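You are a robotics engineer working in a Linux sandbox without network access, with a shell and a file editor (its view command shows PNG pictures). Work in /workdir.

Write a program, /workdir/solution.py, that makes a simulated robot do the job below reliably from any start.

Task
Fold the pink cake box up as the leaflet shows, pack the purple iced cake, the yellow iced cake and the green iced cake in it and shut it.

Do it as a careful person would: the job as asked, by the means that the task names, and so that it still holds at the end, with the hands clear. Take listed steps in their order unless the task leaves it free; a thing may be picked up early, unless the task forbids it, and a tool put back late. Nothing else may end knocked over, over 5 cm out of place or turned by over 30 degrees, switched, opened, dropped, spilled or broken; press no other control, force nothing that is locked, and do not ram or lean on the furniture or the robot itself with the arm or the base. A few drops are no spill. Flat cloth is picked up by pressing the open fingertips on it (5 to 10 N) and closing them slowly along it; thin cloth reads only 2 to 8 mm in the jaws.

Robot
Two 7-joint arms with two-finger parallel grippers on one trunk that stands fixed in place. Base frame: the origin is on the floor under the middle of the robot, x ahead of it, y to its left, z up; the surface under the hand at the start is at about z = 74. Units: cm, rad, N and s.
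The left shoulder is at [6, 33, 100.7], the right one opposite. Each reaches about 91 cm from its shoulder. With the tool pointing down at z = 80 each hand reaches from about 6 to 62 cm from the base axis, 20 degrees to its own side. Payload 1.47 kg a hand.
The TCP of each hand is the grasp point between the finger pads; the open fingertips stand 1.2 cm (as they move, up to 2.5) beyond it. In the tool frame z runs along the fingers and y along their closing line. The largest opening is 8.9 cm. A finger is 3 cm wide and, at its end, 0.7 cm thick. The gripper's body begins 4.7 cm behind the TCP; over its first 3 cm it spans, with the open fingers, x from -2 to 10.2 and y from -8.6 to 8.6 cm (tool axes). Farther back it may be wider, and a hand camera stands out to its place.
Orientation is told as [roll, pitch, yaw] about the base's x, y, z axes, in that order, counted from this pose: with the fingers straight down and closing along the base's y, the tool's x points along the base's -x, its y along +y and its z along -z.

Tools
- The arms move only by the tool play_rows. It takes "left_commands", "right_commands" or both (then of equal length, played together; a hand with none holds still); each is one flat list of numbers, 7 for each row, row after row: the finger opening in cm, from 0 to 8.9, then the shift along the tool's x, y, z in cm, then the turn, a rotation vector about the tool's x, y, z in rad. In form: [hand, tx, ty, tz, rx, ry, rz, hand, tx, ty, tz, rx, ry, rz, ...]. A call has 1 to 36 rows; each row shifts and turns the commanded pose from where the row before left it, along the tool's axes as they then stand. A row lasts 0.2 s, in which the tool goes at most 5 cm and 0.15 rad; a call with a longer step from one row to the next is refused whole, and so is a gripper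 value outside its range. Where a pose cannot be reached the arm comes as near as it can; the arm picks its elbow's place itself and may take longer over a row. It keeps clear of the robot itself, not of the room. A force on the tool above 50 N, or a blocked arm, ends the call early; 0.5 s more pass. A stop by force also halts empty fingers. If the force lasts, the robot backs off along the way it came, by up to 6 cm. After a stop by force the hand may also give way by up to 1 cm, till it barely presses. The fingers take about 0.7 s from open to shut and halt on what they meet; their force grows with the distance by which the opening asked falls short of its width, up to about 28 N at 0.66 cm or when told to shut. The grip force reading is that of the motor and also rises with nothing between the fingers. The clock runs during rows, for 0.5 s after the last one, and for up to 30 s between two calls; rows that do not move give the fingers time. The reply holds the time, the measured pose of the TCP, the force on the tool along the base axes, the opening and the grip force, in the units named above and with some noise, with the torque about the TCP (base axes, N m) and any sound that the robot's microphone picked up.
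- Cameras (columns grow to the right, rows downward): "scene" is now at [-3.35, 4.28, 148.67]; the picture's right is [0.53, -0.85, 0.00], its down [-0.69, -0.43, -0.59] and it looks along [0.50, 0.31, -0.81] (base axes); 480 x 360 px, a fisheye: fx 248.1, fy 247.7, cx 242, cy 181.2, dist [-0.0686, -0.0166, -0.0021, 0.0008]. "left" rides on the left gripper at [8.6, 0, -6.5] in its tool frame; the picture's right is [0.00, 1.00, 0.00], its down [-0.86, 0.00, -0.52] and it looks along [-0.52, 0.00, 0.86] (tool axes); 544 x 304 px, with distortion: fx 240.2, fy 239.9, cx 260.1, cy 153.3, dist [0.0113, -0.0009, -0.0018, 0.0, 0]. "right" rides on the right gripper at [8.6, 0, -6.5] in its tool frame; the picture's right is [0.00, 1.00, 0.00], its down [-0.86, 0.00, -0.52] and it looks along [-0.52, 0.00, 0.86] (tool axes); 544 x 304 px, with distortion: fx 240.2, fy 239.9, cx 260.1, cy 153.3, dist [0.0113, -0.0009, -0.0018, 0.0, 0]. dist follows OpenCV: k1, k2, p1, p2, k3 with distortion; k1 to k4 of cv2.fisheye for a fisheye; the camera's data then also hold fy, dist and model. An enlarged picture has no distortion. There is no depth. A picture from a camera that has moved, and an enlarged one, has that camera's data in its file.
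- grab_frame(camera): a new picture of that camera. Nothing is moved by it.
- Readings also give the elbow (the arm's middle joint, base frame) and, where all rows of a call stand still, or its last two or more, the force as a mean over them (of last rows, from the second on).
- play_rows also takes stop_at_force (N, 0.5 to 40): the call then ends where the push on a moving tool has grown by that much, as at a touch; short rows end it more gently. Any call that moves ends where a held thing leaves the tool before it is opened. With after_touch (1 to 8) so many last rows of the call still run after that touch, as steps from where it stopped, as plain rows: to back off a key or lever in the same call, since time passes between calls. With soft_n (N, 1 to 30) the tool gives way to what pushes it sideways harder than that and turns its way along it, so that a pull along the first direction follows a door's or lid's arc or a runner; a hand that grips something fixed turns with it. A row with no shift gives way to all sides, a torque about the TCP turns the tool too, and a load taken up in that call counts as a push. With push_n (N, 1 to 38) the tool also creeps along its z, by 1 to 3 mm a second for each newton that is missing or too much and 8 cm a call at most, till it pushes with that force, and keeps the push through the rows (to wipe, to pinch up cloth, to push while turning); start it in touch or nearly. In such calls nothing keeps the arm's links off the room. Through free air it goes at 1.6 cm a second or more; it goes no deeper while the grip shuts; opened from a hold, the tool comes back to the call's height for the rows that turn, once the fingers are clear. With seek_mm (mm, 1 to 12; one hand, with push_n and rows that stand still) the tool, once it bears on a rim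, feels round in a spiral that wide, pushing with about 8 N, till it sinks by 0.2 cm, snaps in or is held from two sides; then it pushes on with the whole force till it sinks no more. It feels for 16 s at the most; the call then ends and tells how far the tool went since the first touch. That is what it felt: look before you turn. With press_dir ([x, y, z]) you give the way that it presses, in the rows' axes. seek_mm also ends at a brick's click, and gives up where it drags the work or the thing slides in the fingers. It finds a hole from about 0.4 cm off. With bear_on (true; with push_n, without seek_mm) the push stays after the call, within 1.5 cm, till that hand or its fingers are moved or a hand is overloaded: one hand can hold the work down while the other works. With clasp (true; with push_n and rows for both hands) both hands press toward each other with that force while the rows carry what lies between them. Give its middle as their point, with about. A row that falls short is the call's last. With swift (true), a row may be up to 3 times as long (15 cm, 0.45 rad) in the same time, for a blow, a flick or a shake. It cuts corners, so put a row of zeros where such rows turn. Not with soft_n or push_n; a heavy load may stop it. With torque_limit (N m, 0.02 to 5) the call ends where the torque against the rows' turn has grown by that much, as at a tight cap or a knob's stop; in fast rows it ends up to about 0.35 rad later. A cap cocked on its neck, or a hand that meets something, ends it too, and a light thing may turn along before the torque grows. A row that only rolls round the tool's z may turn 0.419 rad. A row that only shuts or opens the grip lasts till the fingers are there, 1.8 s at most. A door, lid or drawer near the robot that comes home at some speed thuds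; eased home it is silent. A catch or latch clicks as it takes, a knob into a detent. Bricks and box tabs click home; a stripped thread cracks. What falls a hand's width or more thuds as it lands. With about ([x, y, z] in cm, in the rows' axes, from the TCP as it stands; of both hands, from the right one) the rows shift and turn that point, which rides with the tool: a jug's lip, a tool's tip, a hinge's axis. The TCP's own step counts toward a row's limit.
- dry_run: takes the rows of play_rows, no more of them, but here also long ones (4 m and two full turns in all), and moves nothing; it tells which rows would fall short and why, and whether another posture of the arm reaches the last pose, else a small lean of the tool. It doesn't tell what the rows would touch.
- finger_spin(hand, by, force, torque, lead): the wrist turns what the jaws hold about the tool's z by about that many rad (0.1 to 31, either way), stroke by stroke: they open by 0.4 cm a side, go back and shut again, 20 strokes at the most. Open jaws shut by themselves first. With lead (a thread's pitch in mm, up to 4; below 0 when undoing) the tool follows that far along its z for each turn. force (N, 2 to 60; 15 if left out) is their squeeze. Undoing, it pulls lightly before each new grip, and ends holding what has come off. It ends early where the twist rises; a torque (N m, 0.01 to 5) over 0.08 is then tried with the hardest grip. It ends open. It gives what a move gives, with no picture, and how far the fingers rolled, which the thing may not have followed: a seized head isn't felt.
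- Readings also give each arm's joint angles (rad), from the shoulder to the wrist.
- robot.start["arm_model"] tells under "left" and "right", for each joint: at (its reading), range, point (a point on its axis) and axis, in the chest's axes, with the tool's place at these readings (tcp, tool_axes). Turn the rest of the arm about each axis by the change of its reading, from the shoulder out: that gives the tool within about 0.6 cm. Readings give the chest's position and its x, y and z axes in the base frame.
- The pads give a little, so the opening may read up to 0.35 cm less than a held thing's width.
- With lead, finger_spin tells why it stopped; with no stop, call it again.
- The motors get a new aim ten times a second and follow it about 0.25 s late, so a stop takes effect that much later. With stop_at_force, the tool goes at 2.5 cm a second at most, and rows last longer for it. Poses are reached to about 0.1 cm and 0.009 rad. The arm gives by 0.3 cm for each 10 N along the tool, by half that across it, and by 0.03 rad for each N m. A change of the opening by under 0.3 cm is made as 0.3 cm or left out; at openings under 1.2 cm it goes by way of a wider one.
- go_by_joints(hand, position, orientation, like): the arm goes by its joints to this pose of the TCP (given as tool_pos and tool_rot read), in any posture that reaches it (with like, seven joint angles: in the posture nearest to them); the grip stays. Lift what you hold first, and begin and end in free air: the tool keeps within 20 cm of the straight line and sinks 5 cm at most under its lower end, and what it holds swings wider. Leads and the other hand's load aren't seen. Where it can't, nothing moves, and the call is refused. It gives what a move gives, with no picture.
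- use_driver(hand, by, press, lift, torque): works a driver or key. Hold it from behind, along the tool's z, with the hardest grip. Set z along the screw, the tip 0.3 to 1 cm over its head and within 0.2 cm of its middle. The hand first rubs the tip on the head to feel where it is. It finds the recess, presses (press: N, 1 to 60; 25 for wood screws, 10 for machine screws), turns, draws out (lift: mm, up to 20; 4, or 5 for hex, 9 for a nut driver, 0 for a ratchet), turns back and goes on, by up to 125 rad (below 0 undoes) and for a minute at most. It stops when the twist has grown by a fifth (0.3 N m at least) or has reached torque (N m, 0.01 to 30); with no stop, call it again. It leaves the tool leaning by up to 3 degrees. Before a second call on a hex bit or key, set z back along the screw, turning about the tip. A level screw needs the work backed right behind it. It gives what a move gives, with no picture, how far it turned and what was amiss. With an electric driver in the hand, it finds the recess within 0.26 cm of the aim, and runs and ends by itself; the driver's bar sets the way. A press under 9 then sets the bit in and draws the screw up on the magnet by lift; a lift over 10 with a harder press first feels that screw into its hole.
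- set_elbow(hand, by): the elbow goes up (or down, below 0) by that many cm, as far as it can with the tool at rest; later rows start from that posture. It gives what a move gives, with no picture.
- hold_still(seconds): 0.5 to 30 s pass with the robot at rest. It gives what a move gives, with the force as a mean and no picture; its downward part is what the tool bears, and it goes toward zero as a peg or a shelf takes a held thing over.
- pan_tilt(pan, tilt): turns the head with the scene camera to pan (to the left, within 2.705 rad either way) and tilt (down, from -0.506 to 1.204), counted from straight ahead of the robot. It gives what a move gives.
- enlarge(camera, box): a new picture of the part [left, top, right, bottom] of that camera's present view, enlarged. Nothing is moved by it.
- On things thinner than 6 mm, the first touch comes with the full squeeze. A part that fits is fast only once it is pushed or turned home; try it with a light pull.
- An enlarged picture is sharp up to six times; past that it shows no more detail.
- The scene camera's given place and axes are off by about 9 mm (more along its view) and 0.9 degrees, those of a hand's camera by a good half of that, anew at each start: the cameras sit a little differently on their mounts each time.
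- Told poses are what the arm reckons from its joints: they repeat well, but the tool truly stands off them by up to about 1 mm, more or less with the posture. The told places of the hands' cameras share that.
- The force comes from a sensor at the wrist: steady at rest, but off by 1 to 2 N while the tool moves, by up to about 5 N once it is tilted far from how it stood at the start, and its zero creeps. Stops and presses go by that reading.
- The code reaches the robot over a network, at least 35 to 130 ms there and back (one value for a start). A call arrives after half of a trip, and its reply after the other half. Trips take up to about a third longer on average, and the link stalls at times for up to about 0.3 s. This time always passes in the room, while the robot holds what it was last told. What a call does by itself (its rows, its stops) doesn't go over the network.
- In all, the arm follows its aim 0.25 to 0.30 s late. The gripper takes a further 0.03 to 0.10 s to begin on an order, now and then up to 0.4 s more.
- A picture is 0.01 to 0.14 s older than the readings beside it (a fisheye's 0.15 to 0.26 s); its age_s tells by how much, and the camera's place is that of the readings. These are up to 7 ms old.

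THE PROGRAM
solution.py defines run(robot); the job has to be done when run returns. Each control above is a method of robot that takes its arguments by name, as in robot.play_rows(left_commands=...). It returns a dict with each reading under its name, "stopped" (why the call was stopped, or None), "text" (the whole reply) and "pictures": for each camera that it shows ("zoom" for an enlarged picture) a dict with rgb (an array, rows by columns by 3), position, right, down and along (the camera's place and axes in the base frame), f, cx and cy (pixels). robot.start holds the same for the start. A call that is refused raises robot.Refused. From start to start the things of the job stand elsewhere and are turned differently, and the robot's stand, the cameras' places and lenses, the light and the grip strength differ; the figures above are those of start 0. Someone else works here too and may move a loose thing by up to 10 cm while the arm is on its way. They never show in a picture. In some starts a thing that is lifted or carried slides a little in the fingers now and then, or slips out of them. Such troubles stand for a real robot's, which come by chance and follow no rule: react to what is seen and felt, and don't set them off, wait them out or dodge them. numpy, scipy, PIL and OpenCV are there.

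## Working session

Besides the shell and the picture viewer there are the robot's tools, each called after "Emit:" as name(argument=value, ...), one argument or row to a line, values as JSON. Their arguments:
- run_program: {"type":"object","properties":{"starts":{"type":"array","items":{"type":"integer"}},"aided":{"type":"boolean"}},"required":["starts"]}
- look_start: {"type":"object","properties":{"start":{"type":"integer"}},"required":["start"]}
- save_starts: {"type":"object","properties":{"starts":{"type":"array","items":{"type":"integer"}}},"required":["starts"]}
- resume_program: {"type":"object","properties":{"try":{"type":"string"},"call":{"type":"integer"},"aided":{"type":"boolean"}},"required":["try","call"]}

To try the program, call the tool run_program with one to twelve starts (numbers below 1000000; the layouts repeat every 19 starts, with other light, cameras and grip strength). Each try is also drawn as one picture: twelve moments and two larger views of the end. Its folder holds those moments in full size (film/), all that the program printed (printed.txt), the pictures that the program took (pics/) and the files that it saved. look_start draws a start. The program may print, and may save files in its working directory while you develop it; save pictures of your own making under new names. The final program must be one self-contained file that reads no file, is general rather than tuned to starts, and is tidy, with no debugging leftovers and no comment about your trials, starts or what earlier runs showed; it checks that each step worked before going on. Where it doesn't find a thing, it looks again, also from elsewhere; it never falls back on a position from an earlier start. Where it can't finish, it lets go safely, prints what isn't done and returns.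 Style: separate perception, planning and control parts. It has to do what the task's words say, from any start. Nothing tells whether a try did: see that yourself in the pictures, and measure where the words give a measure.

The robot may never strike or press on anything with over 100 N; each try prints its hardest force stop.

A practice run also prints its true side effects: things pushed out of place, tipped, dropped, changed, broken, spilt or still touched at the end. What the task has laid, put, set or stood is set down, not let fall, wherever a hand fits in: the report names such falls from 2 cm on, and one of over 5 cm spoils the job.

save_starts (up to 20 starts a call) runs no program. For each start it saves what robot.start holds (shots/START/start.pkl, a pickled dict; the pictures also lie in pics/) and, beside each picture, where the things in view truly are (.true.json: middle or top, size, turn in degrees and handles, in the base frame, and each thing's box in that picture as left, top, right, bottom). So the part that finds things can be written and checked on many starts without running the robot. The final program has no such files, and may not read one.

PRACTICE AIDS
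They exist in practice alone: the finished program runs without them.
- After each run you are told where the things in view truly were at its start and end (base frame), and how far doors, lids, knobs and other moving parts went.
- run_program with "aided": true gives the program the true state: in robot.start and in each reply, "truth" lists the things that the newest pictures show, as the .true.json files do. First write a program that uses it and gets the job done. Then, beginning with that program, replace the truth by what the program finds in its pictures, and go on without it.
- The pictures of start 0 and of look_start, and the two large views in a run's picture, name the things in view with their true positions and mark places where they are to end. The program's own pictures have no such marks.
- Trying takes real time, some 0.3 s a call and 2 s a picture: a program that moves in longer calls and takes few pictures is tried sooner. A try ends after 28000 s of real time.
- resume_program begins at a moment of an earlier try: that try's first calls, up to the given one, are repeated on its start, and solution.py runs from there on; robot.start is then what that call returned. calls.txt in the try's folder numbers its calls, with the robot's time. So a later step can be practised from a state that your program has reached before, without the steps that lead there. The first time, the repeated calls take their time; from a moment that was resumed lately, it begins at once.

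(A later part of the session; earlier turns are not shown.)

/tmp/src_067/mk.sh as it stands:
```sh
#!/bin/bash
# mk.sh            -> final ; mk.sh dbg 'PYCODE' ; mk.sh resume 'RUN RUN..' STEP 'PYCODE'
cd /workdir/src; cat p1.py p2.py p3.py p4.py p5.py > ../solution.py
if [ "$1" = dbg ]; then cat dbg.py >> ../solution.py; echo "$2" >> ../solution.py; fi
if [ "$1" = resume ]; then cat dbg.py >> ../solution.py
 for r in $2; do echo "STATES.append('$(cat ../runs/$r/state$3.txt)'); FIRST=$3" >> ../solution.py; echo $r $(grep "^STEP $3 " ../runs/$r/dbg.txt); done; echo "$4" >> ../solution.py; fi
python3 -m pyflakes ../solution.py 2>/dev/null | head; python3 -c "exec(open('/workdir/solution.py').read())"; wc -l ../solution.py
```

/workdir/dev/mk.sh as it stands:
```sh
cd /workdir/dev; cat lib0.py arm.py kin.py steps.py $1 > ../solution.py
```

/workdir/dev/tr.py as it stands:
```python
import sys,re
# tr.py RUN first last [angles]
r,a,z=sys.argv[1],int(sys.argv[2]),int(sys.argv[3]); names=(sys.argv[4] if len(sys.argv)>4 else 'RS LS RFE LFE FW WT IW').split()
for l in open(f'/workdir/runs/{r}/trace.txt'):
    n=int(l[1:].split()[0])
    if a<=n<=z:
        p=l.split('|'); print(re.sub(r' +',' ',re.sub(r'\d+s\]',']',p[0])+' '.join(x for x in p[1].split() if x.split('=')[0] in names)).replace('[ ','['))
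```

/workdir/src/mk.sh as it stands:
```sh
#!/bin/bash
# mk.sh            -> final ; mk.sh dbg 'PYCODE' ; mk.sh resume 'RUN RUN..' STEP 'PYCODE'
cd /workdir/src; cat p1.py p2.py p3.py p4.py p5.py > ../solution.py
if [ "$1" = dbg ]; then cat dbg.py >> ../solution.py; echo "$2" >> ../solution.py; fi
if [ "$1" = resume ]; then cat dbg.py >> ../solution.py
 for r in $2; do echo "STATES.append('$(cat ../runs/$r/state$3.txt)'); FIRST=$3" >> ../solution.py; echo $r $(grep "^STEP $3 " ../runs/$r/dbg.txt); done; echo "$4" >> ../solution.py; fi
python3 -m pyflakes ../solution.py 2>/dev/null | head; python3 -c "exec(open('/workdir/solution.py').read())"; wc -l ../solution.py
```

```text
truly, parts that move: pink cake box left front ear turns from 90 (shut) to 0 (open) degrees: -0 at the start, -71.5 to 147.3 on the way, 89.6 at the end; pink cake box inner wall turns from 90 (shut) to 0 (open) degrees: 0 at the start, 0 to 108.7 on the way, 97.1 at the end; pink cake box wall top turns from 90 (shut) to 0 (open) degrees: -0 at the start, -0.1 to 99.1 on the way, 81.8 at the end; pink cake box front wall turns from 90 (shut) to 0 (open) degrees: -0 at the start, -0 to 90.7 on the way, 89.4 at the end; pink cake box left side turns from 90 (shut) to 0 (open) degrees: 0 at the start, 0 to 158.4 on the way, 90.9 at the end; pink cake box right side turns from 90 (shut) to 0 (open) degrees: 0 at the start, -0.1 to 158.2 on the way, 90.2 at the end; pink cake box right back ear turns from 90 (shut) to 0 (open) degrees: 0 at the start, -70.5 to 142.6 on the way, 89.3 at the end; pink cake box right front ear turns from 90 (shut) to 0 (open) degrees: -0 at the start, -70.6 to 149.2 on the way, 89.6 at the end
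The box is folded, packed and shut.
END [678 1147s] real 1561

start 196: the program ran to its end; ended at 1244 s after 729 calls; force stops 0; side effects: none; picture: runs/080_start196/film.png
truly, at the start (base frame, cm): pink cake box middle [56.5, 9.8, 74.1], turned -159.0 degrees; purple iced cake middle [36.2, 39.6, 75.2], turned 34.0 degrees; pink cake box inside top [56.6, 9.6, 74.3], turned -159.0 degrees; yellow iced cake middle [68.3, 29.7, 75.2], turned 112.0 degrees; green iced cake middle [42.4, -6.6, 75.2], turned -169.0 degrees; pink cake box right back ear middle [49.7, -2.3, 74.1], turned to 0.0 degrees (shut 90.0, open 0.0); pink cake box right side middle [46.5, 5.8, 74.1], turned to 0.0 degrees (shut 90.0, open 0.0); pink cake box right lid wing middle [53.8, -10.0, 74.1], turned to 0.0 degrees (shut 90.0, open 0.0); pink cake box right front ear middle [43.2, 14.2, 74.1], turned to -0.0 degrees (shut 90.0, open 0.0); pink cake box back wall middle [59.7, 1.5, 74.1], turned to -0.0 degrees (shut 90.0, open 0.0); pink cake box inner wall middle [51.5, 22.6, 74.1], turned to 0.0 degrees (shut 90.0, open 0.0); pink cake box wall top middle [52.4, 20.3, 74.1], turned to -0.0 degrees (shut 90.0, open 0.0); pink cake box lid middle [62.8, -6.2, 74.1], turned to -0.0 degrees (shut 90.0, open 0.0); pink cake box front wall middle [53.3, 18.0, 74.1], turned to -0.0 degrees (shut 90.0, open 0.0); pink cake box lid flap middle [65.6, -13.5, 74.1], turned to 0.0 degrees (shut 90.0, open 0.0)
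truly, at the end (base frame, cm): pink cake box middle [47.5, 2.6, 74.1], turned -2.0 degrees; purple iced cake middle [42.3, 3.4, 75.5], turned 87.0 degrees; pink cake box inside top [47.5, 2.8, 74.3], turned -2.0 degrees; yellow iced cake middle [47.4, 3.2, 75.5], turned 89.0 degrees; green iced cake middle [52.3, 3.0, 75.5], turned -93.0 degrees; napkin middle [58.1, -34.4, 75.9], its own corners [[56.6, -37.1, 74.0], [47.6, -32.7, 74.1], [56.8, -25.9, 74.6], [70.9, -41.4, 74.1]], 24% lying open; pink cake box wall top middle [47.2, -3.7, 78.5], turned to 81.6 degrees (shut 90.0, open 0.0); pink cake box front wall middle [47.2, -4.0, 76.3], turned to 89.4 degrees (shut 90.0, open 0.0); pink cake box inner wall middle [47.2, -3.3, 76.4], turned to 97.3 degrees (shut 90.0, open 0.0); pink cake box lid flap middle [47.2, -2.9, 76.4], turned to 85.1 degrees (shut 90.0, open 0.0); pink cake box back wall middle [47.8, 9.4, 76.3], turned to 87.2 degrees (shut 90.0, open 0.0); pink cake box left back ear middle [41.6, 9.2, 76.2], turned to 89.4 degrees (shut 90.0, open 0.0); pink cake box right back ear middle [54.0, 8.7, 76.3], turned to 89.4 degrees (shut 90.0, open 0.0); pink cake box lid middle [47.5, 3.3, 78.3], turned to 94.4 degrees (shut 90.0, open 0.0); pink cake box left side middle [38.9, 3.0, 76.3], turned to 90.9 degrees (shut 90.0, open 0.0); pink cake box left lid wing middle [39.4, 3.5, 76.7], turned to 91.8 degrees (shut 90.0, open 0.0)
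truly, parts that move: pink cake box right back ear turns from 90 (shut) to 0 (open) degrees: 0 at the start, -70 to 142.7 on the way, 89.4 at the end; pink cake box right side turns from 90 (shut) to 0 (open) degrees: 0 at the start, -0.1 to 158 on the way, 90.3 at the end; pink cake box right lid wing turns from 90 (shut) to 0 (open) degrees: 0 at the start, 0 to 158.2 on the way, 93.9 at the end; pink cake box right front ear turns from 90 (shut) to 0 (open) degrees: -0 at the start, -70 to 148.7 on the way, 89.6 at the end; pink cake box back wall turns from 90 (shut) to 0 (open) degrees: -0 at the start, -0.3 to 90.6 on the way, 87.2 at the end; pink cake box inner wall turns from 90 (shut) to 0 (open) degrees: 0 at the start, 0 to 109.3 on the way, 97.3 at the end; pink cake box wall top turns from 90 (shut) to 0 (open) degrees: -0 at the start, -0.1 to 99.1 on the way, 81.6 at the end; pink cake box lid turns from 90 (shut) to 0 (open) degrees: -0 at the start, -0.2 to 94.4 on the way, 94.4 at the end
The box is folded, packed and shut.
END [729 1243s] real 1655

start 197: the program ran to its end; ended at 1132 s after 695 calls; force stops 0; side effects: none; picture: runs/080_start197/film.png
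truly, at the start (base frame, cm): pink cake box middle [53.2, 15.5, 74.1], turned -72.0 degrees; purple iced cake middle [59.4, 37.0, 75.2], turned 134.0 degrees; pink cake box inside top [53.4, 15.5, 74.3], turned -72.0 degrees; yellow iced cake middle [51.4, 46.8, 75.2], turned -32.0 degrees; green iced cake middle [58.5, -3.6, 75.2], turned 144.0 degrees; pink cake box right front ear middle [48.0, 2.4, 74.1], turned to -0.0 degrees (shut 90.0, open 0.0); pink cake box right side middle [56.6, 5.2, 74.1], turned to 0.0 degrees (shut 90.0, open 0.0); pink cake box front wall middle [44.8, 12.7, 74.1], turned to -0.0 degrees (shut 90.0, open 0.0); pink cake box wall top middle [42.5, 12.0, 74.1], turned to -0.0 degrees (shut 90.0, open 0.0); pink cake box inner wall middle [40.1, 11.2, 74.1], turned to 0.0 degrees (shut 90.0, open 0.0); pink cake box right back ear middle [64.9, 7.9, 74.1], turned to 0.0 degrees (shut 90.0, open 0.0); pink cake box left front ear middle [41.3, 22.9, 74.1], turned to -0.0 degrees (shut 90.0, open 0.0); pink cake box back wall middle [61.6, 18.2, 74.1], turned to -0.0 degrees (shut 90.0, open 0.0); napkin middle [63.1, -29.4, 75.9], its own corners [[61.6, -32.1, 74.0], [52.6, -27.7, 74.1], [61.8, -20.9, 74.6], [75.9, -36.4, 74.1]], 24% lying open; pink cake box left side middle [49.9, 25.8, 74.1], turned to 0.0 degrees (shut 90.0, open 0.0); pink cake box right lid wing middle [72.8, 11.5, 74.1], turned to 0.0 degrees (shut 90.0, open 0.0)
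truly, at the end (base frame, cm): pink cake box middle [50.1, 7.8, 74.1], turned -4.0 degrees; purple iced cake middle [45.3, 8.8, 75.5], turned 86.0 degrees; pink cake box inside top [50.1, 8.0, 74.3], turned -4.0 degrees; yellow iced cake middle [50.2, 8.3, 75.5], turned -93.0 degrees; pink cake box wall top middle [49.7, 1.5, 78.5], turned to 82.2 degrees (shut 90.0, open 0.0); napkin middle [63.1, -29.4, 75.9], its own corners [[61.6, -32.1, 74.0], [52.6, -27.7, 74.1], [61.8, -20.9, 74.6], [75.9, -36.4, 74.1]], 24% lying open; pink cake box front wall middle [49.6, 1.1, 76.3], turned to 89.4 degrees (shut 90.0, open 0.0); pink cake box inner wall middle [49.7, 1.8, 76.4], turned to 96.7 degrees (shut 90.0, open 0.0); pink cake box left front ear middle [43.7, 1.9, 76.3], turned to 89.6 degrees (shut 90.0, open 0.0); pink cake box lid flap middle [49.7, 2.3, 76.6], turned to 85.8 degrees (shut 90.0, open 0.0); pink cake box right front ear middle [55.5, 1.0, 76.3], turned to 89.6 degrees (shut 90.0, open 0.0); pink cake box left back ear middle [44.4, 14.6, 76.3], turned to 89.4 degrees (shut 90.0, open 0.0); pink cake box back wall middle [50.6, 14.5, 76.3], turned to 87.1 degrees (shut 90.0, open 0.0); pink cake box right back ear middle [56.8, 13.7, 76.3], turned to 89.4 degrees (shut 90.0, open 0.0); pink cake box lid middle [50.2, 8.5, 78.4], turned to 93.7 degrees (shut 90.0, open 0.0); pink cake box left side middle [41.5, 8.4, 76.3], turned to 90.4 degrees (shut 90.0, open 0.0)
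truly, parts that move: pink cake box right front ear turns from 90 (shut) to 0 (open) degrees: -0 at the start, -71.3 to 147.4 on the way, 89.6 at the end; pink cake box right side turns from 90 (shut) to 0 (open) degrees: 0 at the start, 0 to 158.4 on the way, 90.7 at the end; pink cake box front wall turns from 90 (shut) to 0 (open) degrees: -0 at the start, -0 to 90.7 on the way, 89.4 at the end; pink cake box wall top turns from 90 (shut) to 0 (open) degrees: -0 at the start, -0.1 to 99.2 on the way, 82.2 at the end; pink cake box inner wall turns from 90 (shut) to 0 (open) degrees: 0 at the start, 0 to 109.6 on the way, 96.7 at the end; pink cake box right back ear turns from 90 (shut) to 0 (open) degrees: 0 at the start, -71.2 to 144.3 on the way, 89.4 at the end; pink cake box left front ear turns from 90 (shut) to 0 (open) degrees: -0 at the start, -72.6 to 149.8 on the way, 89.6 at the end; pink cake box back wall turns from 90 (shut) to 0 (open) degrees: -0 at the start, -0.2 to 90.6 on the way, 87.1 at the end
The box is folded, packed and shut.
END [695 1132s] real 1535

start 198: the program ran to its end; ended at 1130 s after 652 calls; force stops 0; side effects: none; picture: runs/080_start198/film.png
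truly, at the start (base frame, cm): pink cake box middle [51.7, 14.4, 74.1], turned -103.0 degrees; purple iced cake middle [44.4, 38.2, 75.2], turned -76.0 degrees; pink cake box inside top [51.9, 14.3, 74.3], turned -103.0 degrees; yellow iced cake middle [59.0, 35.3, 75.2], turned -174.0 degrees; green iced cake middle [45.9, -7.0, 75.2], turned 127.0 degrees; pink cake box right side middle [49.3, 3.8, 74.1], turned to 0.0 degrees (shut 90.0, open 0.0); pink cake box right front ear middle [40.5, 5.8, 74.1], turned to -0.0 degrees (shut 90.0, open 0.0); pink cake box right back ear middle [57.9, 1.9, 74.1], turned to 0.0 degrees (shut 90.0, open 0.0); pink cake box front wall middle [43.1, 16.3, 74.1], turned to -0.0 degrees (shut 90.0, open 0.0); pink cake box wall top middle [40.7, 16.9, 74.1], turned to -0.0 degrees (shut 90.0, open 0.0); pink cake box right lid wing middle [66.5, 1.0, 74.2], turned to 0.0 degrees (shut 90.0, open 0.0); pink cake box left front ear middle [45.3, 26.9, 74.1], turned to -0.0 degrees (shut 90.0, open 0.0); pink cake box back wall middle [60.3, 12.4, 74.1], turned to -0.0 degrees (shut 90.0, open 0.0); pink cake box inner wall middle [38.3, 17.4, 74.1], turned to -0.0 degrees (shut 90.0, open 0.0); pink cake box left side middle [54.1, 24.9, 74.1], turned to 0.0 degrees (shut 90.0, open 0.0); pink cake box lid middle [68.4, 10.6, 74.2], turned to 0.0 degrees (shut 90.0, open 0.0)
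truly, at the end (base frame, cm): pink cake box middle [47.9, 2.8, 74.1], turned -4.0 degrees; purple iced cake middle [43.0, 3.7, 75.5], turned -94.0 degrees; pink cake box inside top [47.9, 2.9, 74.3], turned -4.0 degrees; yellow iced cake middle [48.0, 3.4, 75.5], turned -93.0 degrees; green iced cake middle [52.8, 3.1, 75.5], turned 85.0 degrees; napkin middle [58.1, -34.4, 75.9], its own corners [[56.6, -37.1, 74.0], [47.6, -32.7, 74.1], [56.8, -25.9, 74.6], [70.9, -41.4, 74.1]], 24% lying open; pink cake box wall top middle [47.5, -3.6, 78.5], turned to 80.9 degrees (shut 90.0, open 0.0); pink cake box front wall middle [47.5, -3.9, 76.3], turned to 89.4 degrees (shut 90.0, open 0.0); pink cake box inner wall middle [47.5, -3.2, 76.4], turned to 98.0 degrees (shut 90.0, open 0.0); pink cake box lid flap middle [47.6, -2.8, 76.6], turned to 86.1 degrees (shut 90.0, open 0.0); pink cake box left front ear middle [41.6, -3.2, 76.3], turned to 89.6 degrees (shut 90.0, open 0.0); pink cake box right front ear middle [53.4, -3.9, 76.3], turned to 89.6 degrees (shut 90.0, open 0.0); pink cake box back wall middle [48.3, 9.5, 76.3], turned to 87.1 degrees (shut 90.0, open 0.0); pink cake box left back ear middle [42.1, 9.5, 76.3], turned to 89.4 degrees (shut 90.0, open 0.0); pink cake box right back ear middle [54.5, 8.7, 76.3], turned to 89.4 degrees (shut 90.0, open 0.0); pink cake box lid middle [48.0, 3.5, 78.4], turned to 93.4 degrees (shut 90.0, open 0.0)
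truly, parts that move: pink cake box right side turns from 90 (shut) to 0 (open) degrees: 0 at the start, -0.1 to 158 on the way, 90.6 at the end; pink cake box right front ear turns from 90 (shut) to 0 (open) degrees: -0 at the start, -70 to 147.3 on the way, 89.6 at the end; pink cake box right back ear turns from 90 (shut) to 0 (open) degrees: 0 at the start, -69.9 to 143.4 on the way, 89.4 at the end; pink cake box front wall turns from 90 (shut) to 0 (open) degrees: -0 at the start, -0 to 91 on the way, 89.4 at the end; pink cake box wall top turns from 90 (shut) to 0 (open) degrees: -0 at the start, -0.1 to 99 on the way, 80.9 at the end; pink cake box right lid wing turns from 90 (shut) to 0 (open) degrees: 0 at the start, 0 to 158.3 on the way, 94 at the end; pink cake box left front ear turns from 90 (shut) to 0 (open) degrees: -0 at the start, -74.2 to 149.7 on the way, 89.6 at the end; pink cake box back wall turns from 90 (shut) to 0 (open) degrees: -0 at the start, -0.2 to 90.6 on the way, 87.1 at the end
The box is folded, packed and shut.
END [652 1130s] real 1473

start 199: the program ran to its end; ended at 1183 s after 714 calls; force stops 0; side effects: none; picture: runs/080_start199/film.png
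truly, at the start (base frame, cm): pink cake box middle [46.5, 19.9, 74.1], turned -72.0 degrees; purple iced cake middle [53.7, 43.2, 75.2], turned -58.0 degrees; pink cake box inside top [46.6, 20.0, 74.3], turned -72.0 degrees; yellow iced cake middle [29.3, 34.1, 75.2], turned 91.0 degrees; green iced cake middle [35.3, -13.0, 75.2], turned -87.0 degrees; pink cake box right front ear middle [41.1, 6.9, 74.1], turned to -0.0 degrees (shut 90.0, open 0.0); pink cake box right side middle [49.8, 9.6, 74.1], turned to 0.0 degrees (shut 90.0, open 0.0); pink cake box wall top middle [35.7, 16.5, 74.1], turned to -0.0 degrees (shut 90.0, open 0.0); pink cake box inner wall middle [33.4, 15.8, 74.1], turned to 0.0 degrees (shut 90.0, open 0.0); pink cake box front wall middle [38.1, 17.2, 74.1], turned to -0.0 degrees (shut 90.0, open 0.0); pink cake box left side middle [43.2, 30.2, 74.1], turned to 0.0 degrees (shut 90.0, open 0.0); pink cake box left front ear middle [34.6, 27.5, 74.1], turned to -0.0 degrees (shut 90.0, open 0.0); pink cake box left back ear middle [51.6, 32.9, 74.1], turned to 0.0 degrees (shut 90.0, open 0.0); pink cake box right back ear middle [58.1, 12.3, 74.1], turned to 0.0 degrees (shut 90.0, open 0.0); pink cake box back wall middle [54.9, 22.6, 74.1], turned to -0.0 degrees (shut 90.0, open 0.0); pink cake box left lid wing middle [60.1, 34.5, 74.1], turned to 0.0 degrees (shut 90.0, open 0.0)
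truly, at the end (base frame, cm): pink cake box middle [46.8, 2.6, 74.1], turned -2.0 degrees; purple iced cake middle [41.9, 3.5, 75.5], turned -92.0 degrees; pink cake box inside top [46.8, 2.8, 74.3], turned -2.0 degrees; yellow iced cake middle [46.8, 3.3, 75.5], turned 88.0 degrees; green iced cake middle [51.8, 3.0, 75.5], turned -91.0 degrees; napkin middle [53.1, -34.4, 75.9], its own corners [[51.6, -37.1, 74.0], [42.6, -32.7, 74.1], [51.8, -25.9, 74.6], [65.9, -41.5, 74.1]], 24% lying open; pink cake box wall top middle [46.6, -3.7, 78.5], turned to 81.6 degrees (shut 90.0, open 0.0); pink cake box front wall middle [46.6, -4.1, 76.3], turned to 89.4 degrees (shut 90.0, open 0.0); pink cake box inner wall middle [46.6, -3.4, 76.4], turned to 97.3 degrees (shut 90.0, open 0.0); pink cake box left front ear middle [40.7, -3.5, 76.3], turned to 89.6 degrees (shut 90.0, open 0.0); pink cake box lid flap middle [46.6, -2.9, 76.8], turned to 86.9 degrees (shut 90.0, open 0.0); pink cake box right front ear middle [52.5, -3.9, 76.3], turned to 89.6 degrees (shut 90.0, open 0.0); pink cake box back wall middle [47.0, 9.4, 76.3], turned to 87.0 degrees (shut 90.0, open 0.0); pink cake box left back ear middle [40.8, 9.2, 76.3], turned to 89.3 degrees (shut 90.0, open 0.0); pink cake box right back ear middle [53.2, 8.7, 76.3], turned to 89.4 degrees (shut 90.0, open 0.0); pink cake box lid middle [46.8, 3.3, 78.5], turned to 92.5 degrees (shut 90.0, open 0.0)
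truly, parts that move: pink cake box right front ear turns from 90 (shut) to 0 (open) degrees: -0 at the start, -70.2 to 146.9 on the way, 89.6 at the end; pink cake box right side turns from 90 (shut) to 0 (open) degrees: 0 at the start, -0.1 to 158.1 on the way, 90.3 at the end; pink cake box wall top turns from 90 (shut) to 0 (open) degrees: -0 at the start, -0.1 to 99 on the way, 81.6 at the end; pink cake box inner wall turns from 90 (shut) to 0 (open) degrees: 0 at the start, 0 to 109.2 on the way, 97.3 at the end; pink cake box front wall turns from 90 (shut) to 0 (open) degrees: -0 at the start, -0 to 90.6 on the way, 89.4 at the end; pink cake box left side turns from 90 (shut) to 0 (open) degrees: 0 at the start, 0 to 158.7 on the way, 90.1 at the end; pink cake box left front ear turns from 90 (shut) to 0 (open) degrees: -0 at the start, -72.2 to 149.7 on the way, 89.6 at the end; pink cake box left back ear turns from 90 (shut) to 0 (open) degrees: 0 at the start, -72.2 to 142.9 on the way, 89.3 at the end
The box is folded, packed and shut.
END [714 1183s] real 1509

start 200: the program ran to its end; ended at 1156 s after 680 calls; force stops 0; side effects: none; picture: runs/080_start200/film.png
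truly, at the start (base frame, cm): pink cake box middle [51.0, 17.8, 74.1], turned 81.0 degrees; purple iced cake middle [45.1, 37.3, 75.2], turned 34.0 degrees; pink cake box inside top [50.8, 17.8, 74.3], turned 81.0 degrees; yellow iced cake middle [57.9, 41.5, 75.2], turned -154.0 degrees; green iced cake middle [51.7, -2.2, 75.2], turned -20.0 degrees; pink cake box right lid wing middle [35.4, 30.2, 74.1], turned to 0.0 degrees (shut 90.0, open 0.0); pink cake box right back ear middle [44.0, 29.8, 74.1], turned to 0.0 degrees (shut 90.0, open 0.0); pink cake box left side middle [49.3, 7.1, 74.1], turned to 0.0 degrees (shut 90.0, open 0.0); pink cake box left back ear middle [40.7, 8.5, 74.1], turned to 0.0 degrees (shut 90.0, open 0.0); pink cake box right side middle [52.7, 28.5, 74.1], turned to 0.0 degrees (shut 90.0, open 0.0); pink cake box lid middle [34.1, 20.5, 74.1], turned to -0.0 degrees (shut 90.0, open 0.0); pink cake box left front ear middle [58.3, 5.7, 74.1], turned to -0.0 degrees (shut 90.0, open 0.0); pink cake box back wall middle [42.3, 19.2, 74.1], turned to -0.0 degrees (shut 90.0, open 0.0); pink cake box lid flap middle [26.3, 21.7, 74.1], turned to -0.0 degrees (shut 90.0, open 0.0); pink cake box left lid wing middle [32.3, 10.8, 74.1], turned to 0.0 degrees (shut 90.0, open 0.0); pink cake box right front ear middle [61.6, 27.1, 74.1], turned to -0.0 degrees (shut 90.0, open 0.0)
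truly, at the end (base frame, cm): pink cake box middle [48.2, 2.5, 74.1], turned 1.0 degrees; purple iced cake middle [43.2, 3.0, 75.5], turned 91.0 degrees; pink cake box inside top [48.2, 2.6, 74.3], turned 1.0 degrees; yellow iced cake middle [48.1, 3.1, 75.5], turned -88.0 degrees; napkin middle [58.0, -34.4, 75.9], its own corners [[56.6, -37.1, 74.0], [47.5, -32.7, 74.1], [56.8, -25.9, 74.6], [70.9, -41.5, 74.1]], 24% lying open; pink cake box wall top middle [48.3, -3.9, 78.5], turned to 81.1 degrees (shut 90.0, open 0.0); pink cake box front wall middle [48.3, -4.2, 76.3], turned to 89.4 degrees (shut 90.0, open 0.0); pink cake box inner wall middle [48.3, -3.5, 76.4], turned to 97.8 degrees (shut 90.0, open 0.0); pink cake box lid flap middle [48.3, -3.1, 76.8], turned to 86.7 degrees (shut 90.0, open 0.0); pink cake box right front ear middle [54.2, -3.8, 76.3], turned to 89.6 degrees (shut 90.0, open 0.0); pink cake box back wall middle [48.1, 9.2, 76.3], turned to 87.0 degrees (shut 90.0, open 0.0); pink cake box left back ear middle [41.9, 8.7, 76.3], turned to 89.4 degrees (shut 90.0, open 0.0); pink cake box right back ear middle [54.3, 8.9, 76.3], turned to 89.4 degrees (shut 90.0, open 0.0); pink cake box lid middle [48.2, 3.2, 78.5], turned to 92.6 degrees (shut 90.0, open 0.0); pink cake box left lid wing middle [40.0, 2.8, 76.9], turned to 92.1 degrees (shut 90.0, open 0.0); pink cake box left side middle [39.5, 2.3, 76.3], turned to 90.4 degrees (shut 90.0, open 0.0)
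truly, parts that move: pink cake box right lid wing turns from 90 (shut) to 0 (open) degrees: 0 at the start, 0 to 159.5 on the way, 94.7 at the end; pink cake box right back ear turns from 90 (shut) to 0 (open) degrees: 0 at the start, -69.9 to 143.7 on the way, 89.4 at the end; pink cake box left side turns from 90 (shut) to 0 (open) degrees: 0 at the start, -0.1 to 158 on the way, 90.4 at the end; pink cake box left back ear turns from 90 (shut) to 0 (open) degrees: 0 at the start, -70.3 to 144.7 on the way, 89.4 at the end; pink cake box right side turns from 90 (shut) to 0 (open) degrees: 0 at the start, 0 to 158 on the way, 90.3 at the end; pink cake box lid turns from 90 (shut) to 0 (open) degrees: -0 at the start, -0.2 to 92.6 on the way, 92.6 at the end; pink cake box left front ear turns from 90 (shut) to 0 (open) degrees: -0 at the start, -70.3 to 150.6 on the way, 89.6 at the end; pink cake box back wall turns from 90 (shut) to 0 (open) degrees: -0 at the start, -0.2 to 90.6 on the way, 87 at the end
The box is folded, packed and shut.
END [680 1156s] real 1482

start 201: the program ran to its end; ended at 1170 s after 654 calls; force stops 0; side effects: none; picture: runs/080_start201/film.png
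truly, at the start (base frame, cm): pink cake box middle [50.9, 24.0, 74.1], turned -99.0 degrees; purple iced cake middle [38.5, 48.1, 75.2], turned -17.0 degrees; pink cake box inside top [51.1, 24.0, 74.3], turned -99.0 degrees; yellow iced cake middle [61.6, 47.1, 75.2], turned 119.0 degrees; green iced cake middle [41.3, 7.2, 75.2], turned 170.0 degrees; pink cake box right side middle [49.3, 13.4, 74.1], turned to 0.0 degrees (shut 90.0, open 0.0); pink cake box right front ear middle [40.3, 14.8, 74.1], turned to -0.0 degrees (shut 90.0, open 0.0); pink cake box right back ear middle [57.9, 12.0, 74.1], turned to 0.0 degrees (shut 90.0, open 0.0); pink cake box left front ear middle [43.6, 36.1, 74.1], turned to -0.0 degrees (shut 90.0, open 0.0); pink cake box inner wall middle [37.3, 26.2, 74.1], turned to 0.0 degrees (shut 90.0, open 0.0); pink cake box right lid wing middle [66.6, 11.7, 74.1], turned to 0.0 degrees (shut 90.0, open 0.0); pink cake box wall top middle [39.7, 25.8, 74.1], turned to -0.0 degrees (shut 90.0, open 0.0); pink cake box front wall middle [42.2, 25.4, 74.1], turned to -0.0 degrees (shut 90.0, open 0.0); pink cake box back wall middle [59.6, 22.7, 74.1], turned to -0.0 degrees (shut 90.0, open 0.0); pink cake box left side middle [52.6, 34.7, 74.1], turned to 0.0 degrees (shut 90.0, open 0.0); napkin middle [58.1, -24.4, 75.9], its own corners [[56.6, -27.1, 74.0], [47.6, -22.7, 74.1], [56.8, -15.9, 74.6], [70.9, -31.4, 74.1]], 24% lying open
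truly, at the end (base frame, cm): pink cake box middle [47.3, 12.8, 74.1], turned -4.0 degrees; purple iced cake middle [42.3, 13.8, 75.5], turned -94.0 degrees; pink cake box inside top [47.3, 12.9, 74.3], turned -4.0 degrees; yellow iced cake middle [47.2, 13.4, 75.5], turned 88.0 degrees; green iced cake middle [52.2, 13.1, 75.5], turned 87.0 degrees; napkin middle [58.1, -24.4, 75.9], its own corners [[56.6, -27.1, 74.0], [47.6, -22.7, 74.1], [56.8, -15.9, 74.6], [70.9, -31.4, 74.1]], 24% lying open; pink cake box wall top middle [46.9, 6.4, 78.5], turned to 80.8 degrees (shut 90.0, open 0.0); pink cake box front wall middle [46.9, 6.1, 76.3], turned to 89.4 degrees (shut 90.0, open 0.0); pink cake box inner wall middle [46.9, 6.8, 76.4], turned to 98.1 degrees (shut 90.0, open 0.0); pink cake box left front ear middle [41.0, 6.8, 76.3], turned to 89.6 degrees (shut 90.0, open 0.0); pink cake box lid flap middle [46.9, 7.3, 76.5], turned to 85.6 degrees (shut 90.0, open 0.0); pink cake box right front ear middle [52.8, 6.0, 76.3], turned to 89.6 degrees (shut 90.0, open 0.0); pink cake box back wall middle [47.8, 19.5, 76.3], turned to 87.1 degrees (shut 90.0, open 0.0); pink cake box left back ear middle [41.6, 19.5, 76.3], turned to 89.4 degrees (shut 90.0, open 0.0); pink cake box right back ear middle [53.9, 18.7, 76.3], turned to 89.4 degrees (shut 90.0, open 0.0); pink cake box lid middle [47.4, 13.5, 78.3], turned to 94.0 degrees (shut 90.0, open 0.0)
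truly, parts that move: pink cake box right side turns from 90 (shut) to 0 (open) degrees: 0 at the start, -0.1 to 158 on the way, 90.8 at the end; pink cake box right front ear turns from 90 (shut) to 0 (open) degrees: -0 at the start, -70 to 147.8 on the way, 89.6 at the end; pink cake box right back ear turns from 90 (shut) to 0 (open) degrees: 0 at the start, -69.9 to 144.7 on the way, 89.4 at the end; pink cake box left front ear turns from 90 (shut) to 0 (open) degrees: -0 at the start, -70.7 to 150.3 on the way, 89.6 at the end; pink cake box inner wall turns from 90 (shut) to 0 (open) degrees: 0 at the start, 0 to 108.6 on the way, 98.1 at the end; pink cake box right lid wing turns from 90 (shut) to 0 (open) degrees: 0 at the start, 0 to 158.3 on the way, 94 at the end; pink cake box wall top turns from 90 (shut) to 0 (open) degrees: -0 at the start, -0.1 to 99.1 on the way, 80.8 at the end; pink cake box front wall turns from 90 (shut) to 0 (open) degrees: -0 at the start, -0 to 91.2 on the way, 89.4 at the end
The box is folded, packed and shut.
END [654 1170s] real 1580

start 206: the program ran to its end; ended at 1141 s after 675 calls; force stops 0; side effects: none; picture: runs/080_start206/film.png
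truly, at the start (base frame, cm): pink cake box middle [40.8, 30.7, 74.1], turned -111.0 degrees; purple iced cake middle [30.6, 54.7, 75.2], turned 54.0 degrees; pink cake box inside top [41.0, 30.7, 74.3], turned -111.0 degrees; yellow iced cake middle [53.1, 48.9, 75.2], turned 127.0 degrees; green iced cake middle [38.4, 11.5, 75.2], turned 13.0 degrees; pink cake box left front ear middle [36.3, 44.0, 74.1], turned to -0.0 degrees (shut 90.0, open 0.0); pink cake box wall top middle [30.3, 34.8, 74.1], turned to -0.0 degrees (shut 90.0, open 0.0); pink cake box inner wall middle [28.0, 35.7, 74.1], turned to 0.0 degrees (shut 90.0, open 0.0); pink cake box front wall middle [32.6, 33.9, 74.1], turned to -0.0 degrees (shut 90.0, open 0.0); pink cake box right lid wing middle [53.5, 15.3, 74.1], turned to 0.0 degrees (shut 90.0, open 0.0); pink cake box left side middle [44.7, 40.8, 74.1], turned to 0.0 degrees (shut 90.0, open 0.0); pink cake box right back ear middle [45.1, 17.5, 74.1], turned to 0.0 degrees (shut 90.0, open 0.0); napkin middle [53.0, -19.4, 75.9], its own corners [[51.6, -22.1, 74.0], [42.5, -17.7, 74.1], [51.8, -10.9, 74.6], [65.9, -26.5, 74.1]], 24% lying open; pink cake box right front ear middle [28.5, 23.9, 74.1], turned to -0.0 degrees (shut 90.0, open 0.0); pink cake box lid flap middle [64.1, 21.7, 74.1], turned to 0.0 degrees (shut 90.0, open 0.0); pink cake box lid middle [56.8, 24.5, 74.1], turned to -0.0 degrees (shut 90.0, open 0.0)
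truly, at the end (base frame, cm): pink cake box middle [44.4, 17.0, 74.1], turned -2.0 degrees; purple iced cake middle [39.7, 17.8, 75.5], turned 87.0 degrees; pink cake box inside top [44.4, 17.2, 74.3], turned -2.0 degrees; yellow iced cake middle [44.6, 17.6, 75.5], turned 91.0 degrees; green iced cake middle [49.3, 17.4, 75.5], turned 87.0 degrees; napkin middle [53.0, -19.4, 75.9], its own corners [[51.6, -22.1, 74.0], [42.5, -17.7, 74.1], [51.8, -10.9, 74.6], [65.9, -26.5, 74.1]], 24% lying open; pink cake box wall top middle [44.1, 10.7, 78.5], turned to 81.3 degrees (shut 90.0, open 0.0); pink cake box front wall middle [44.1, 10.4, 76.3], turned to 89.4 degrees (shut 90.0, open 0.0); pink cake box inner wall middle [44.1, 11.1, 76.4], turned to 97.6 degrees (shut 90.0, open 0.0); pink cake box lid flap middle [44.1, 11.5, 76.9], turned to 87.0 degrees (shut 90.0, open 0.0); pink cake box left front ear middle [38.2, 10.9, 76.3], turned to 89.6 degrees (shut 90.0, open 0.0); pink cake box right front ear middle [50.0, 10.5, 76.2], turned to 89.6 degrees (shut 90.0, open 0.0); pink cake box back wall middle [44.6, 23.8, 76.3], turned to 87.0 degrees (shut 90.0, open 0.0); pink cake box left back ear middle [38.4, 23.6, 76.3], turned to 89.4 degrees (shut 90.0, open 0.0); pink cake box right back ear middle [50.8, 23.1, 76.2], turned to 89.4 degrees (shut 90.0, open 0.0); pink cake box lid middle [44.4, 17.8, 78.5], turned to 92.3 degrees (shut 90.0, open 0.0)
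truly, parts that move: pink cake box left front ear turns from 90 (shut) to 0 (open) degrees: -0 at the start, -73.6 to 148.4 on the way, 89.6 at the end; pink cake box wall top turns from 90 (shut) to 0 (open) degrees: -0 at the start, -0.1 to 99 on the way, 81.3 at the end; pink cake box inner wall turns from 90 (shut) to 0 (open) degrees: 0 at the start, 0 to 108.2 on the way, 97.6 at the end; pink cake box front wall turns from 90 (shut) to 0 (open) degrees: -0 at the start, -0 to 90.7 on the way, 89.4 at the end; pink cake box right lid wing turns from 90 (shut) to 0 (open) degrees: 0 at the start, 0 to 159.4 on the way, 94.7 at the end; pink cake box left side turns from 90 (shut) to 0 (open) degrees: 0 at the start, 0 to 159.1 on the way, 90.4 at the end; pink cake box right back ear turns from 90 (shut) to 0 (open) degrees: 0 at the start, -69.9 to 144.8 on the way, 89.4 at the end; pink cake box right front ear turns from 90 (shut) to 0 (open) degrees: -0 at the start, -69.9 to 147.2 on the way, 89.6 at the end
The box is folded, packed and shut.
END [675 1141s] real 1538

start 209: the program ran to its end; ended at 1081 s after 633 calls; force stops 0; side effects: none; picture: runs/080_start209/film.png
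truly, at the start (base frame, cm): pink cake box middle [50.2, 24.1, 74.1], turned -59.0 degrees; purple iced cake middle [42.5, 46.2, 75.2], turned 139.0 degrees; pink cake box inside top [50.4, 24.2, 74.3], turned -59.0 degrees; yellow iced cake middle [53.6, 49.2, 75.2], turned 144.0 degrees; green iced cake middle [64.0, 7.0, 75.2], turned 148.0 degrees; pink cake box right front ear middle [47.9, 10.2, 74.1], turned to -0.0 degrees (shut 90.0, open 0.0); pink cake box right side middle [55.7, 14.8, 74.1], turned to 0.0 degrees (shut 90.0, open 0.0); pink cake box inner wall middle [38.4, 17.1, 74.1], turned to 0.0 degrees (shut 90.0, open 0.0); pink cake box wall top middle [40.5, 18.4, 74.1], turned to -0.0 degrees (shut 90.0, open 0.0); pink cake box front wall middle [42.6, 19.6, 74.1], turned to -0.0 degrees (shut 90.0, open 0.0); pink cake box right back ear middle [63.2, 19.3, 74.1], turned to 0.0 degrees (shut 90.0, open 0.0); pink cake box left back ear middle [52.3, 37.9, 74.1], turned to 0.0 degrees (shut 90.0, open 0.0); pink cake box left side middle [44.7, 33.4, 74.1], turned to 0.0 degrees (shut 90.0, open 0.0); pink cake box left front ear middle [36.9, 28.8, 74.1], turned to -0.0 degrees (shut 90.0, open 0.0); pink cake box left lid wing middle [60.2, 41.4, 74.1], turned to 0.0 degrees (shut 90.0, open 0.0); pink cake box back wall middle [57.8, 28.6, 74.1], turned to -0.0 degrees (shut 90.0, open 0.0)
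truly, at the end (base frame, cm): pink cake box middle [49.8, 12.9, 74.1], turned -3.0 degrees; purple iced cake middle [44.9, 13.6, 75.5], turned 87.0 degrees; pink cake box inside top [49.8, 13.1, 74.3], turned -3.0 degrees; yellow iced cake middle [49.9, 13.4, 75.5], turned -94.0 degrees; pink cake box wall top middle [49.5, 6.5, 78.5], turned to 80.7 degrees (shut 90.0, open 0.0); napkin middle [63.0, -24.4, 75.9], its own corners [[61.6, -27.1, 74.0], [52.5, -22.7, 74.1], [61.8, -15.9, 74.6], [75.9, -31.5, 74.1]], 24% lying open; pink cake box front wall middle [49.5, 6.2, 76.3], turned to 89.4 degrees (shut 90.0, open 0.0); pink cake box left front ear middle [43.6, 6.9, 76.3], turned to 89.6 degrees (shut 90.0, open 0.0); pink cake box inner wall middle [49.5, 6.9, 76.4], turned to 98.2 degrees (shut 90.0, open 0.0); pink cake box lid flap middle [49.5, 7.4, 76.8], turned to 86.6 degrees (shut 90.0, open 0.0); pink cake box right front ear middle [55.4, 6.2, 76.2], turned to 89.6 degrees (shut 90.0, open 0.0); pink cake box left back ear middle [44.0, 19.6, 76.3], turned to 89.3 degrees (shut 90.0, open 0.0); pink cake box back wall middle [50.2, 19.6, 76.3], turned to 87.0 degrees (shut 90.0, open 0.0); pink cake box right back ear middle [56.3, 18.9, 76.2], turned to 89.4 degrees (shut 90.0, open 0.0); pink cake box lid middle [49.9, 13.6, 78.5], turned to 92.8 degrees (shut 90.0, open 0.0); pink cake box left lid wing middle [41.7, 13.8, 76.9], turned to 92.0 degrees (shut 90.0, open 0.0)
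truly, parts that move: pink cake box right front ear turns from 90 (shut) to 0 (open) degrees: -0 at the start, -70.7 to 148.7 on the way, 89.6 at the end; pink cake box right side turns from 90 (shut) to 0 (open) degrees: 0 at the start, 0 to 158.2 on the way, 91.1 at the end; pink cake box inner wall turns from 90 (shut) to 0 (open) degrees: 0 at the start, 0 to 109.1 on the way, 98.2 at the end; pink cake box wall top turns from 90 (shut) to 0 (open) degrees: -0 at the start, -0.1 to 98.5 on the way, 80.7 at the end; pink cake box front wall turns from 90 (shut) to 0 (open) degrees: -0 at the start, -0 to 90.7 on the way, 89.4 at the end; pink cake box right back ear turns from 90 (shut) to 0 (open) degrees: 0 at the start, -70.6 to 145 on the way, 89.4 at the end; pink cake box left back ear turns from 90 (shut) to 0 (open) degrees: 0 at the start, -68.5 to 142.5 on the way, 89.3 at the end; pink cake box left side turns from 90 (shut) to 0 (open) degrees: 0 at the start, 0 to 157.5 on the way, 90.2 at the end
The box is folded, packed and shut.
END [633 1081s] real 1463

start 210: the program ran to its end; ended at 1176 s after 680 calls; force stops 0; side effects: none; picture: runs/080_start210/film.png
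truly, at the start (base frame, cm): pink cake box middle [60.1, 19.2, 74.1], turned 96.0 degrees; purple iced cake middle [52.6, 49.0, 75.2], turned -54.0 degrees; pink cake box inside top [60.0, 19.2, 74.3], turned 96.0 degrees; yellow iced cake middle [58.7, 38.4, 75.2], turned -39.0 degrees; green iced cake middle [46.0, -1.4, 75.2], turned -129.0 degrees; pink cake box left lid wing middle [43.8, 7.7, 74.1], turned to 0.0 degrees (shut 90.0, open 0.0); pink cake box left back ear middle [52.5, 7.6, 74.1], turned to 0.0 degrees (shut 90.0, open 0.0); pink cake box left side middle [61.2, 8.4, 74.1], turned to 0.0 degrees (shut 90.0, open 0.0); pink cake box right lid wing middle [41.9, 27.2, 74.1], turned to 0.0 degrees (shut 90.0, open 0.0); pink cake box right back ear middle [50.4, 29.1, 74.1], turned to 0.0 degrees (shut 90.0, open 0.0); pink cake box lid middle [43.1, 17.5, 74.1], turned to -0.0 degrees (shut 90.0, open 0.0); pink cake box back wall middle [51.3, 18.3, 74.1], turned to -0.0 degrees (shut 90.0, open 0.0); pink cake box lid flap middle [35.3, 16.7, 74.1], turned to 0.0 degrees (shut 90.0, open 0.0); pink cake box right side middle [59.1, 29.9, 74.1], turned to 0.0 degrees (shut 90.0, open 0.0); napkin middle [63.0, -24.4, 75.9], its own corners [[61.6, -27.1, 74.0], [52.5, -22.7, 74.1], [61.8, -15.9, 74.6], [75.9, -31.5, 74.1]], 24% lying open; pink cake box left front ear middle [70.2, 9.3, 74.1], turned to -0.0 degrees (shut 90.0, open 0.0)
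truly, at the end (base frame, cm): pink cake box middle [50.7, 11.9, 74.1], turned 2.0 degrees; purple iced cake middle [45.8, 12.3, 75.5], turned -87.0 degrees; pink cake box inside top [50.7, 12.0, 74.3], turned 2.0 degrees; yellow iced cake middle [50.7, 12.4, 75.5], turned -86.0 degrees; napkin middle [63.0, -24.4, 75.9], its own corners [[61.6, -27.1, 74.0], [52.5, -22.7, 74.1], [61.8, -15.9, 74.6], [75.9, -31.5, 74.1]], 24% lying open; pink cake box wall top middle [50.9, 5.5, 78.5], turned to 80.9 degrees (shut 90.0, open 0.0); pink cake box left front ear middle [45.0, 5.3, 76.3], turned to 89.6 degrees (shut 90.0, open 0.0); pink cake box front wall middle [51.0, 5.2, 76.3], turned to 89.4 degrees (shut 90.0, open 0.0); pink cake box inner wall middle [50.9, 5.9, 76.4], turned to 98.0 degrees (shut 90.0, open 0.0); pink cake box lid flap middle [50.9, 6.3, 76.6], turned to 86.0 degrees (shut 90.0, open 0.0); pink cake box right front ear middle [56.8, 5.7, 76.2], turned to 89.6 degrees (shut 90.0, open 0.0); pink cake box back wall middle [50.5, 18.6, 76.3], turned to 87.1 degrees (shut 90.0, open 0.0); pink cake box left back ear middle [44.4, 18.0, 76.3], turned to 89.4 degrees (shut 90.0, open 0.0); pink cake box right back ear middle [56.7, 18.4, 76.2], turned to 89.4 degrees (shut 90.0, open 0.0); pink cake box lid middle [50.7, 12.6, 78.4], turned to 93.5 degrees (shut 90.0, open 0.0); pink cake box left side middle [42.1, 11.6, 76.3], turned to 90.7 degrees (shut 90.0, open 0.0)
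truly, parts that move: pink cake box left lid wing turns from 90 (shut) to 0 (open) degrees: 0 at the start, 0 to 153.7 on the way, 91.1 at the end; pink cake box left back ear turns from 90 (shut) to 0 (open) degrees: 0 at the start, -70.5 to 144.8 on the way, 89.4 at the end; pink cake box left side turns from 90 (shut) to 0 (open) degrees: 0 at the start, -0.1 to 158.1 on the way, 90.7 at the end; pink cake box right lid wing turns from 90 (shut) to 0 (open) degrees: 0 at the start, 0 to 158.2 on the way, 93.9 at the end; pink cake box right back ear turns from 90 (shut) to 0 (open) degrees: 0 at the start, -69.5 to 145.4 on the way, 89.4 at the end; pink cake box lid turns from 90 (shut) to 0 (open) degrees: -0 at the start, -0.2 to 93.5 on the way, 93.5 at the end; pink cake box back wall turns from 90 (shut) to 0 (open) degrees: -0 at the start, -0.2 to 90.6 on the way, 87.1 at the end; pink cake box lid flap turns from 90 (shut) to 0 (open) degrees: 0 at the start, 0 to 122.6 on the way, 86 at the end
The box is folded, packed and shut.
END [680 1176s] real 1483
```

```bash
cd /workdir
for r in runs/080_*; do echo -n "$(basename $r) "; sed -n '/^STEP 17 /,/^STEP 18 /p' $r/dbg.txt | grep "share.*green" | cut -c20-62 | tr '\n' ' '; echo -n " stops:$(grep -c STOP $r/dbg.txt) force:$(grep -c FORCE $r/dbg.txt) "; tail -3 $r/dbg.txt | head -1 | cut -c1-110; done
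src/mk.sh; awk 'length>120' solution.py | wc -l; cp solution.py dev/keep/final2.py; mkdir -p dev/keep/src2; cp src/p?.py dev/keep/src2/; md5sum solution.py; diff dev/keep/final1.py solution.py | grep -c '^[<>]'
```

```text
080_start193 s] green 1 [-0.16 -0.03  1.34] -93.0 0 [0.0  stops:1 force:0    = RS=91 LS=90 RFE=90 LFE=90 RBE=89 LBE=89 FW=89 WT=81 IW=98 BW=87 LID=94 LW=92 RW=94 FL=86
080_start194 s] green 1 [-0.06  0.1   1.26] 87.0 0 [0.0,  stops:2 force:0    = RS=91 LS=91 RFE=90 LFE=90 RBE=89 LBE=89 FW=89 WT=81 IW=98 BW=87 LID=94 LW=92 RW=94 FL=85
080_start195 s] green 1 [-0.08 -0.03  1.26] 88.0 0 [0.1,  stops:1 force:0    = RS=90 LS=91 RFE=90 LFE=90 RBE=89 LBE=89 FW=89 WT=82 IW=97 BW=87 LID=92 LW=92 RW=94 FL=87
080_start196 s] green 1 [-0.02 -0.1   1.28] -93.0 0 [0.0  stops:1 force:0    = RS=90 LS=91 RFE=90 LFE=90 RBE=89 LBE=89 FW=89 WT=82 IW=97 BW=87 LID=94 LW=92 RW=94 FL=85
080_start197 s] green 1 [ 0.06 -0.05  1.32] 86.0 0 [0.1,  stops:1 force:0    = RS=91 LS=90 RFE=90 LFE=90 RBE=89 LBE=89 FW=89 WT=82 IW=97 BW=87 LID=94 LW=92 RW=94 FL=86
080_start198 s] green 1 [ 0.02 -0.11  1.37] 85.0 0 [0.1,  stops:2 force:0    = RS=91 LS=90 RFE=90 LFE=90 RBE=89 LBE=89 FW=89 WT=81 IW=98 BW=87 LID=93 LW=93 RW=94 FL=86
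080_start199 s] green 1 [ 0.02 -0.02  1.32] -91.0 0 [0.0  stops:2 force:0    = RS=90 LS=90 RFE=90 LFE=90 RBE=89 LBE=89 FW=89 WT=82 IW=97 BW=87 LID=92 LW=93 RW=94 FL=87
080_start200 s] green 1 [-0.05  0.04  1.29] -89.0 0 [0.1  stops:2 force:0    = RS=90 LS=90 RFE=90 LFE=90 RBE=89 LBE=89 FW=89 WT=81 IW=98 BW=87 LID=93 LW=92 RW=95 FL=87
080_start201 s] green 1 [-0.09  0.04  1.27] 87.0 0 [0.1,  stops:3 force:0    = RS=91 LS=90 RFE=90 LFE=90 RBE=89 LBE=89 FW=89 WT=81 IW=98 BW=87 LID=94 LW=91 RW=94 FL=86
080_start206 s] green 1 [-0.12  0.05  1.31] 87.0 0 [0.1,  stops:2 force:0    = RS=91 LS=90 RFE=90 LFE=90 RBE=89 LBE=89 FW=89 WT=81 IW=98 BW=87 LID=92 LW=91 RW=95 FL=87
080_start209 s] green 1 [-0.21  0.04  1.27] 86.0 0 [0.0,  stops:1 force:1    = RS=91 LS=90 RFE=90 LFE=90 RBE=89 LBE=89 FW=89 WT=81 IW=98 BW=87 LID=93 LW=92 RW=94 FL=87
080_start210 s] green 1 [-0.03  0.01  1.29] -89.0 0 [0.1  stops:2 force:0    = RS=91 LS=91 RFE=90 LFE=90 RBE=89 LBE=89 FW=89 WT=81 IW=98 BW=87 LID=94 LW=91 RW=94 FL=86
1762 ../solution.py
0
f7b1abe9c358393d67e29ff3a691374f  solution.py
30
```

```bash
cd /workdir; grep -B3 -A2 FORCE runs/080_start209/dbg.txt | cut -c1-140; n=$(grep -m1 FORCE runs/080_start209/dbg.txt | sed 's/.*FORCE \[\([0-9]*\) .*/\1/'); python3 dev/tr.py 080_start209 $((n-5)) $((n+3)) | cut -c1-150; grep -h STOP runs/080_*/dbg.txt | sed 's/.*s\] //; s/row [0-9]*//' | cut -c1-70 | sort | uniq -c
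```

```text
STEP 9 [322 565s] roll the inner wall over the ears real 883 cpu 59
    fit [336 592s] rs 0.72/104 at [49.44 12.54 73.96] -3.7 err [-0.06 -0.16] 0.3
    [349 620s] heard: click, click
    FORCE [349 620s] right [-17.0, -11.8, 34.7]
    SHORT [351 626s] right [ 0.   -0.19 -2.1 ] 0.004 [1.07, 0.548, -0.386, 1.672, 0.239, 0.972, 0.665]
   = RS=92 LS=92 RFE=90 LFE=90 RBE=86 LBE=84 FW=89 WT=80 IW=99
[344 ] r 3 [0.02 -5.49 2.79] d [0.02 0.08 0.35] g 2.73 6.4 F [-1.02 -1.27 6.2 ] RS=92 LS=92 RFE=90 LFE=90 FW=90 WT=98 IW=38
[345 ] r 11 [-0.05 -5.66 1.57] d [-0.05 0.32 -0.13] g 2.06 16.0 F [4.57 5.31 -3.6 ] RS=92 LS=92 RFE=90 LFE=90 FW=88 WT=96 IW=62
[346 ] r 7 [-0.17 -5.96 1.67] d [-0.17 0.37 -0.43] g 1.68 16.9 F [3.57 6.74 -6.9 ] RS=92 LS=92 RFE=90 LFE=90 FW=88 WT=81 IW=84
[347 ] r 6 [-0.18 -6.29 1.83] d [-0.18 0.04 -0.47] g 0.94 26.5 F [-1.05 2.24 -8.4 ] RS=92 LS=92 RFE=90 LFE=90 FW=90 WT=71 IW=109
[348 ] r 8 [-0.09 -6.27 1.75] d [-0.09 0.06 -0.55] g 0.94 26.4 F [-14.54 -10.66 27.3 ] RS=92 LS=92 RFE=90 LFE=90 FW=90 WT=73 IW=108
[349 ] r 8 [0.04 -6.21 1.49] d [0.13 0.07 -0.32] g 0.94 27.1 F [-16.21 -12.87 34.7 ] RS=92 LS=92 RFE=90 LFE=90 FW=90 WT=80 IW=101
[350 ] r 3 [0.05 -6.22 1.48] d [0.01 -0.01 -1.07] g 0.94 27.0 F [-8.33 -6.05 18.6 ] RS=92 LS=92 RFE=90 LFE=90 FW=90 WT=80 IW=100
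[351 ] r 12 [0.01 -5.48 8.91] d [0.01 -0.19 -2.09] g 3.04 0.0 F [0.59 0.24 0. ] RS=92 LS=92 RFE=90 LFE=90 FW=89 WT=80 IW=99
      8 stopped in  (left hand): the held thing left the tool; the commanded p
     12 stopped in  (right hand): the held thing left the tool; the commanded 
```

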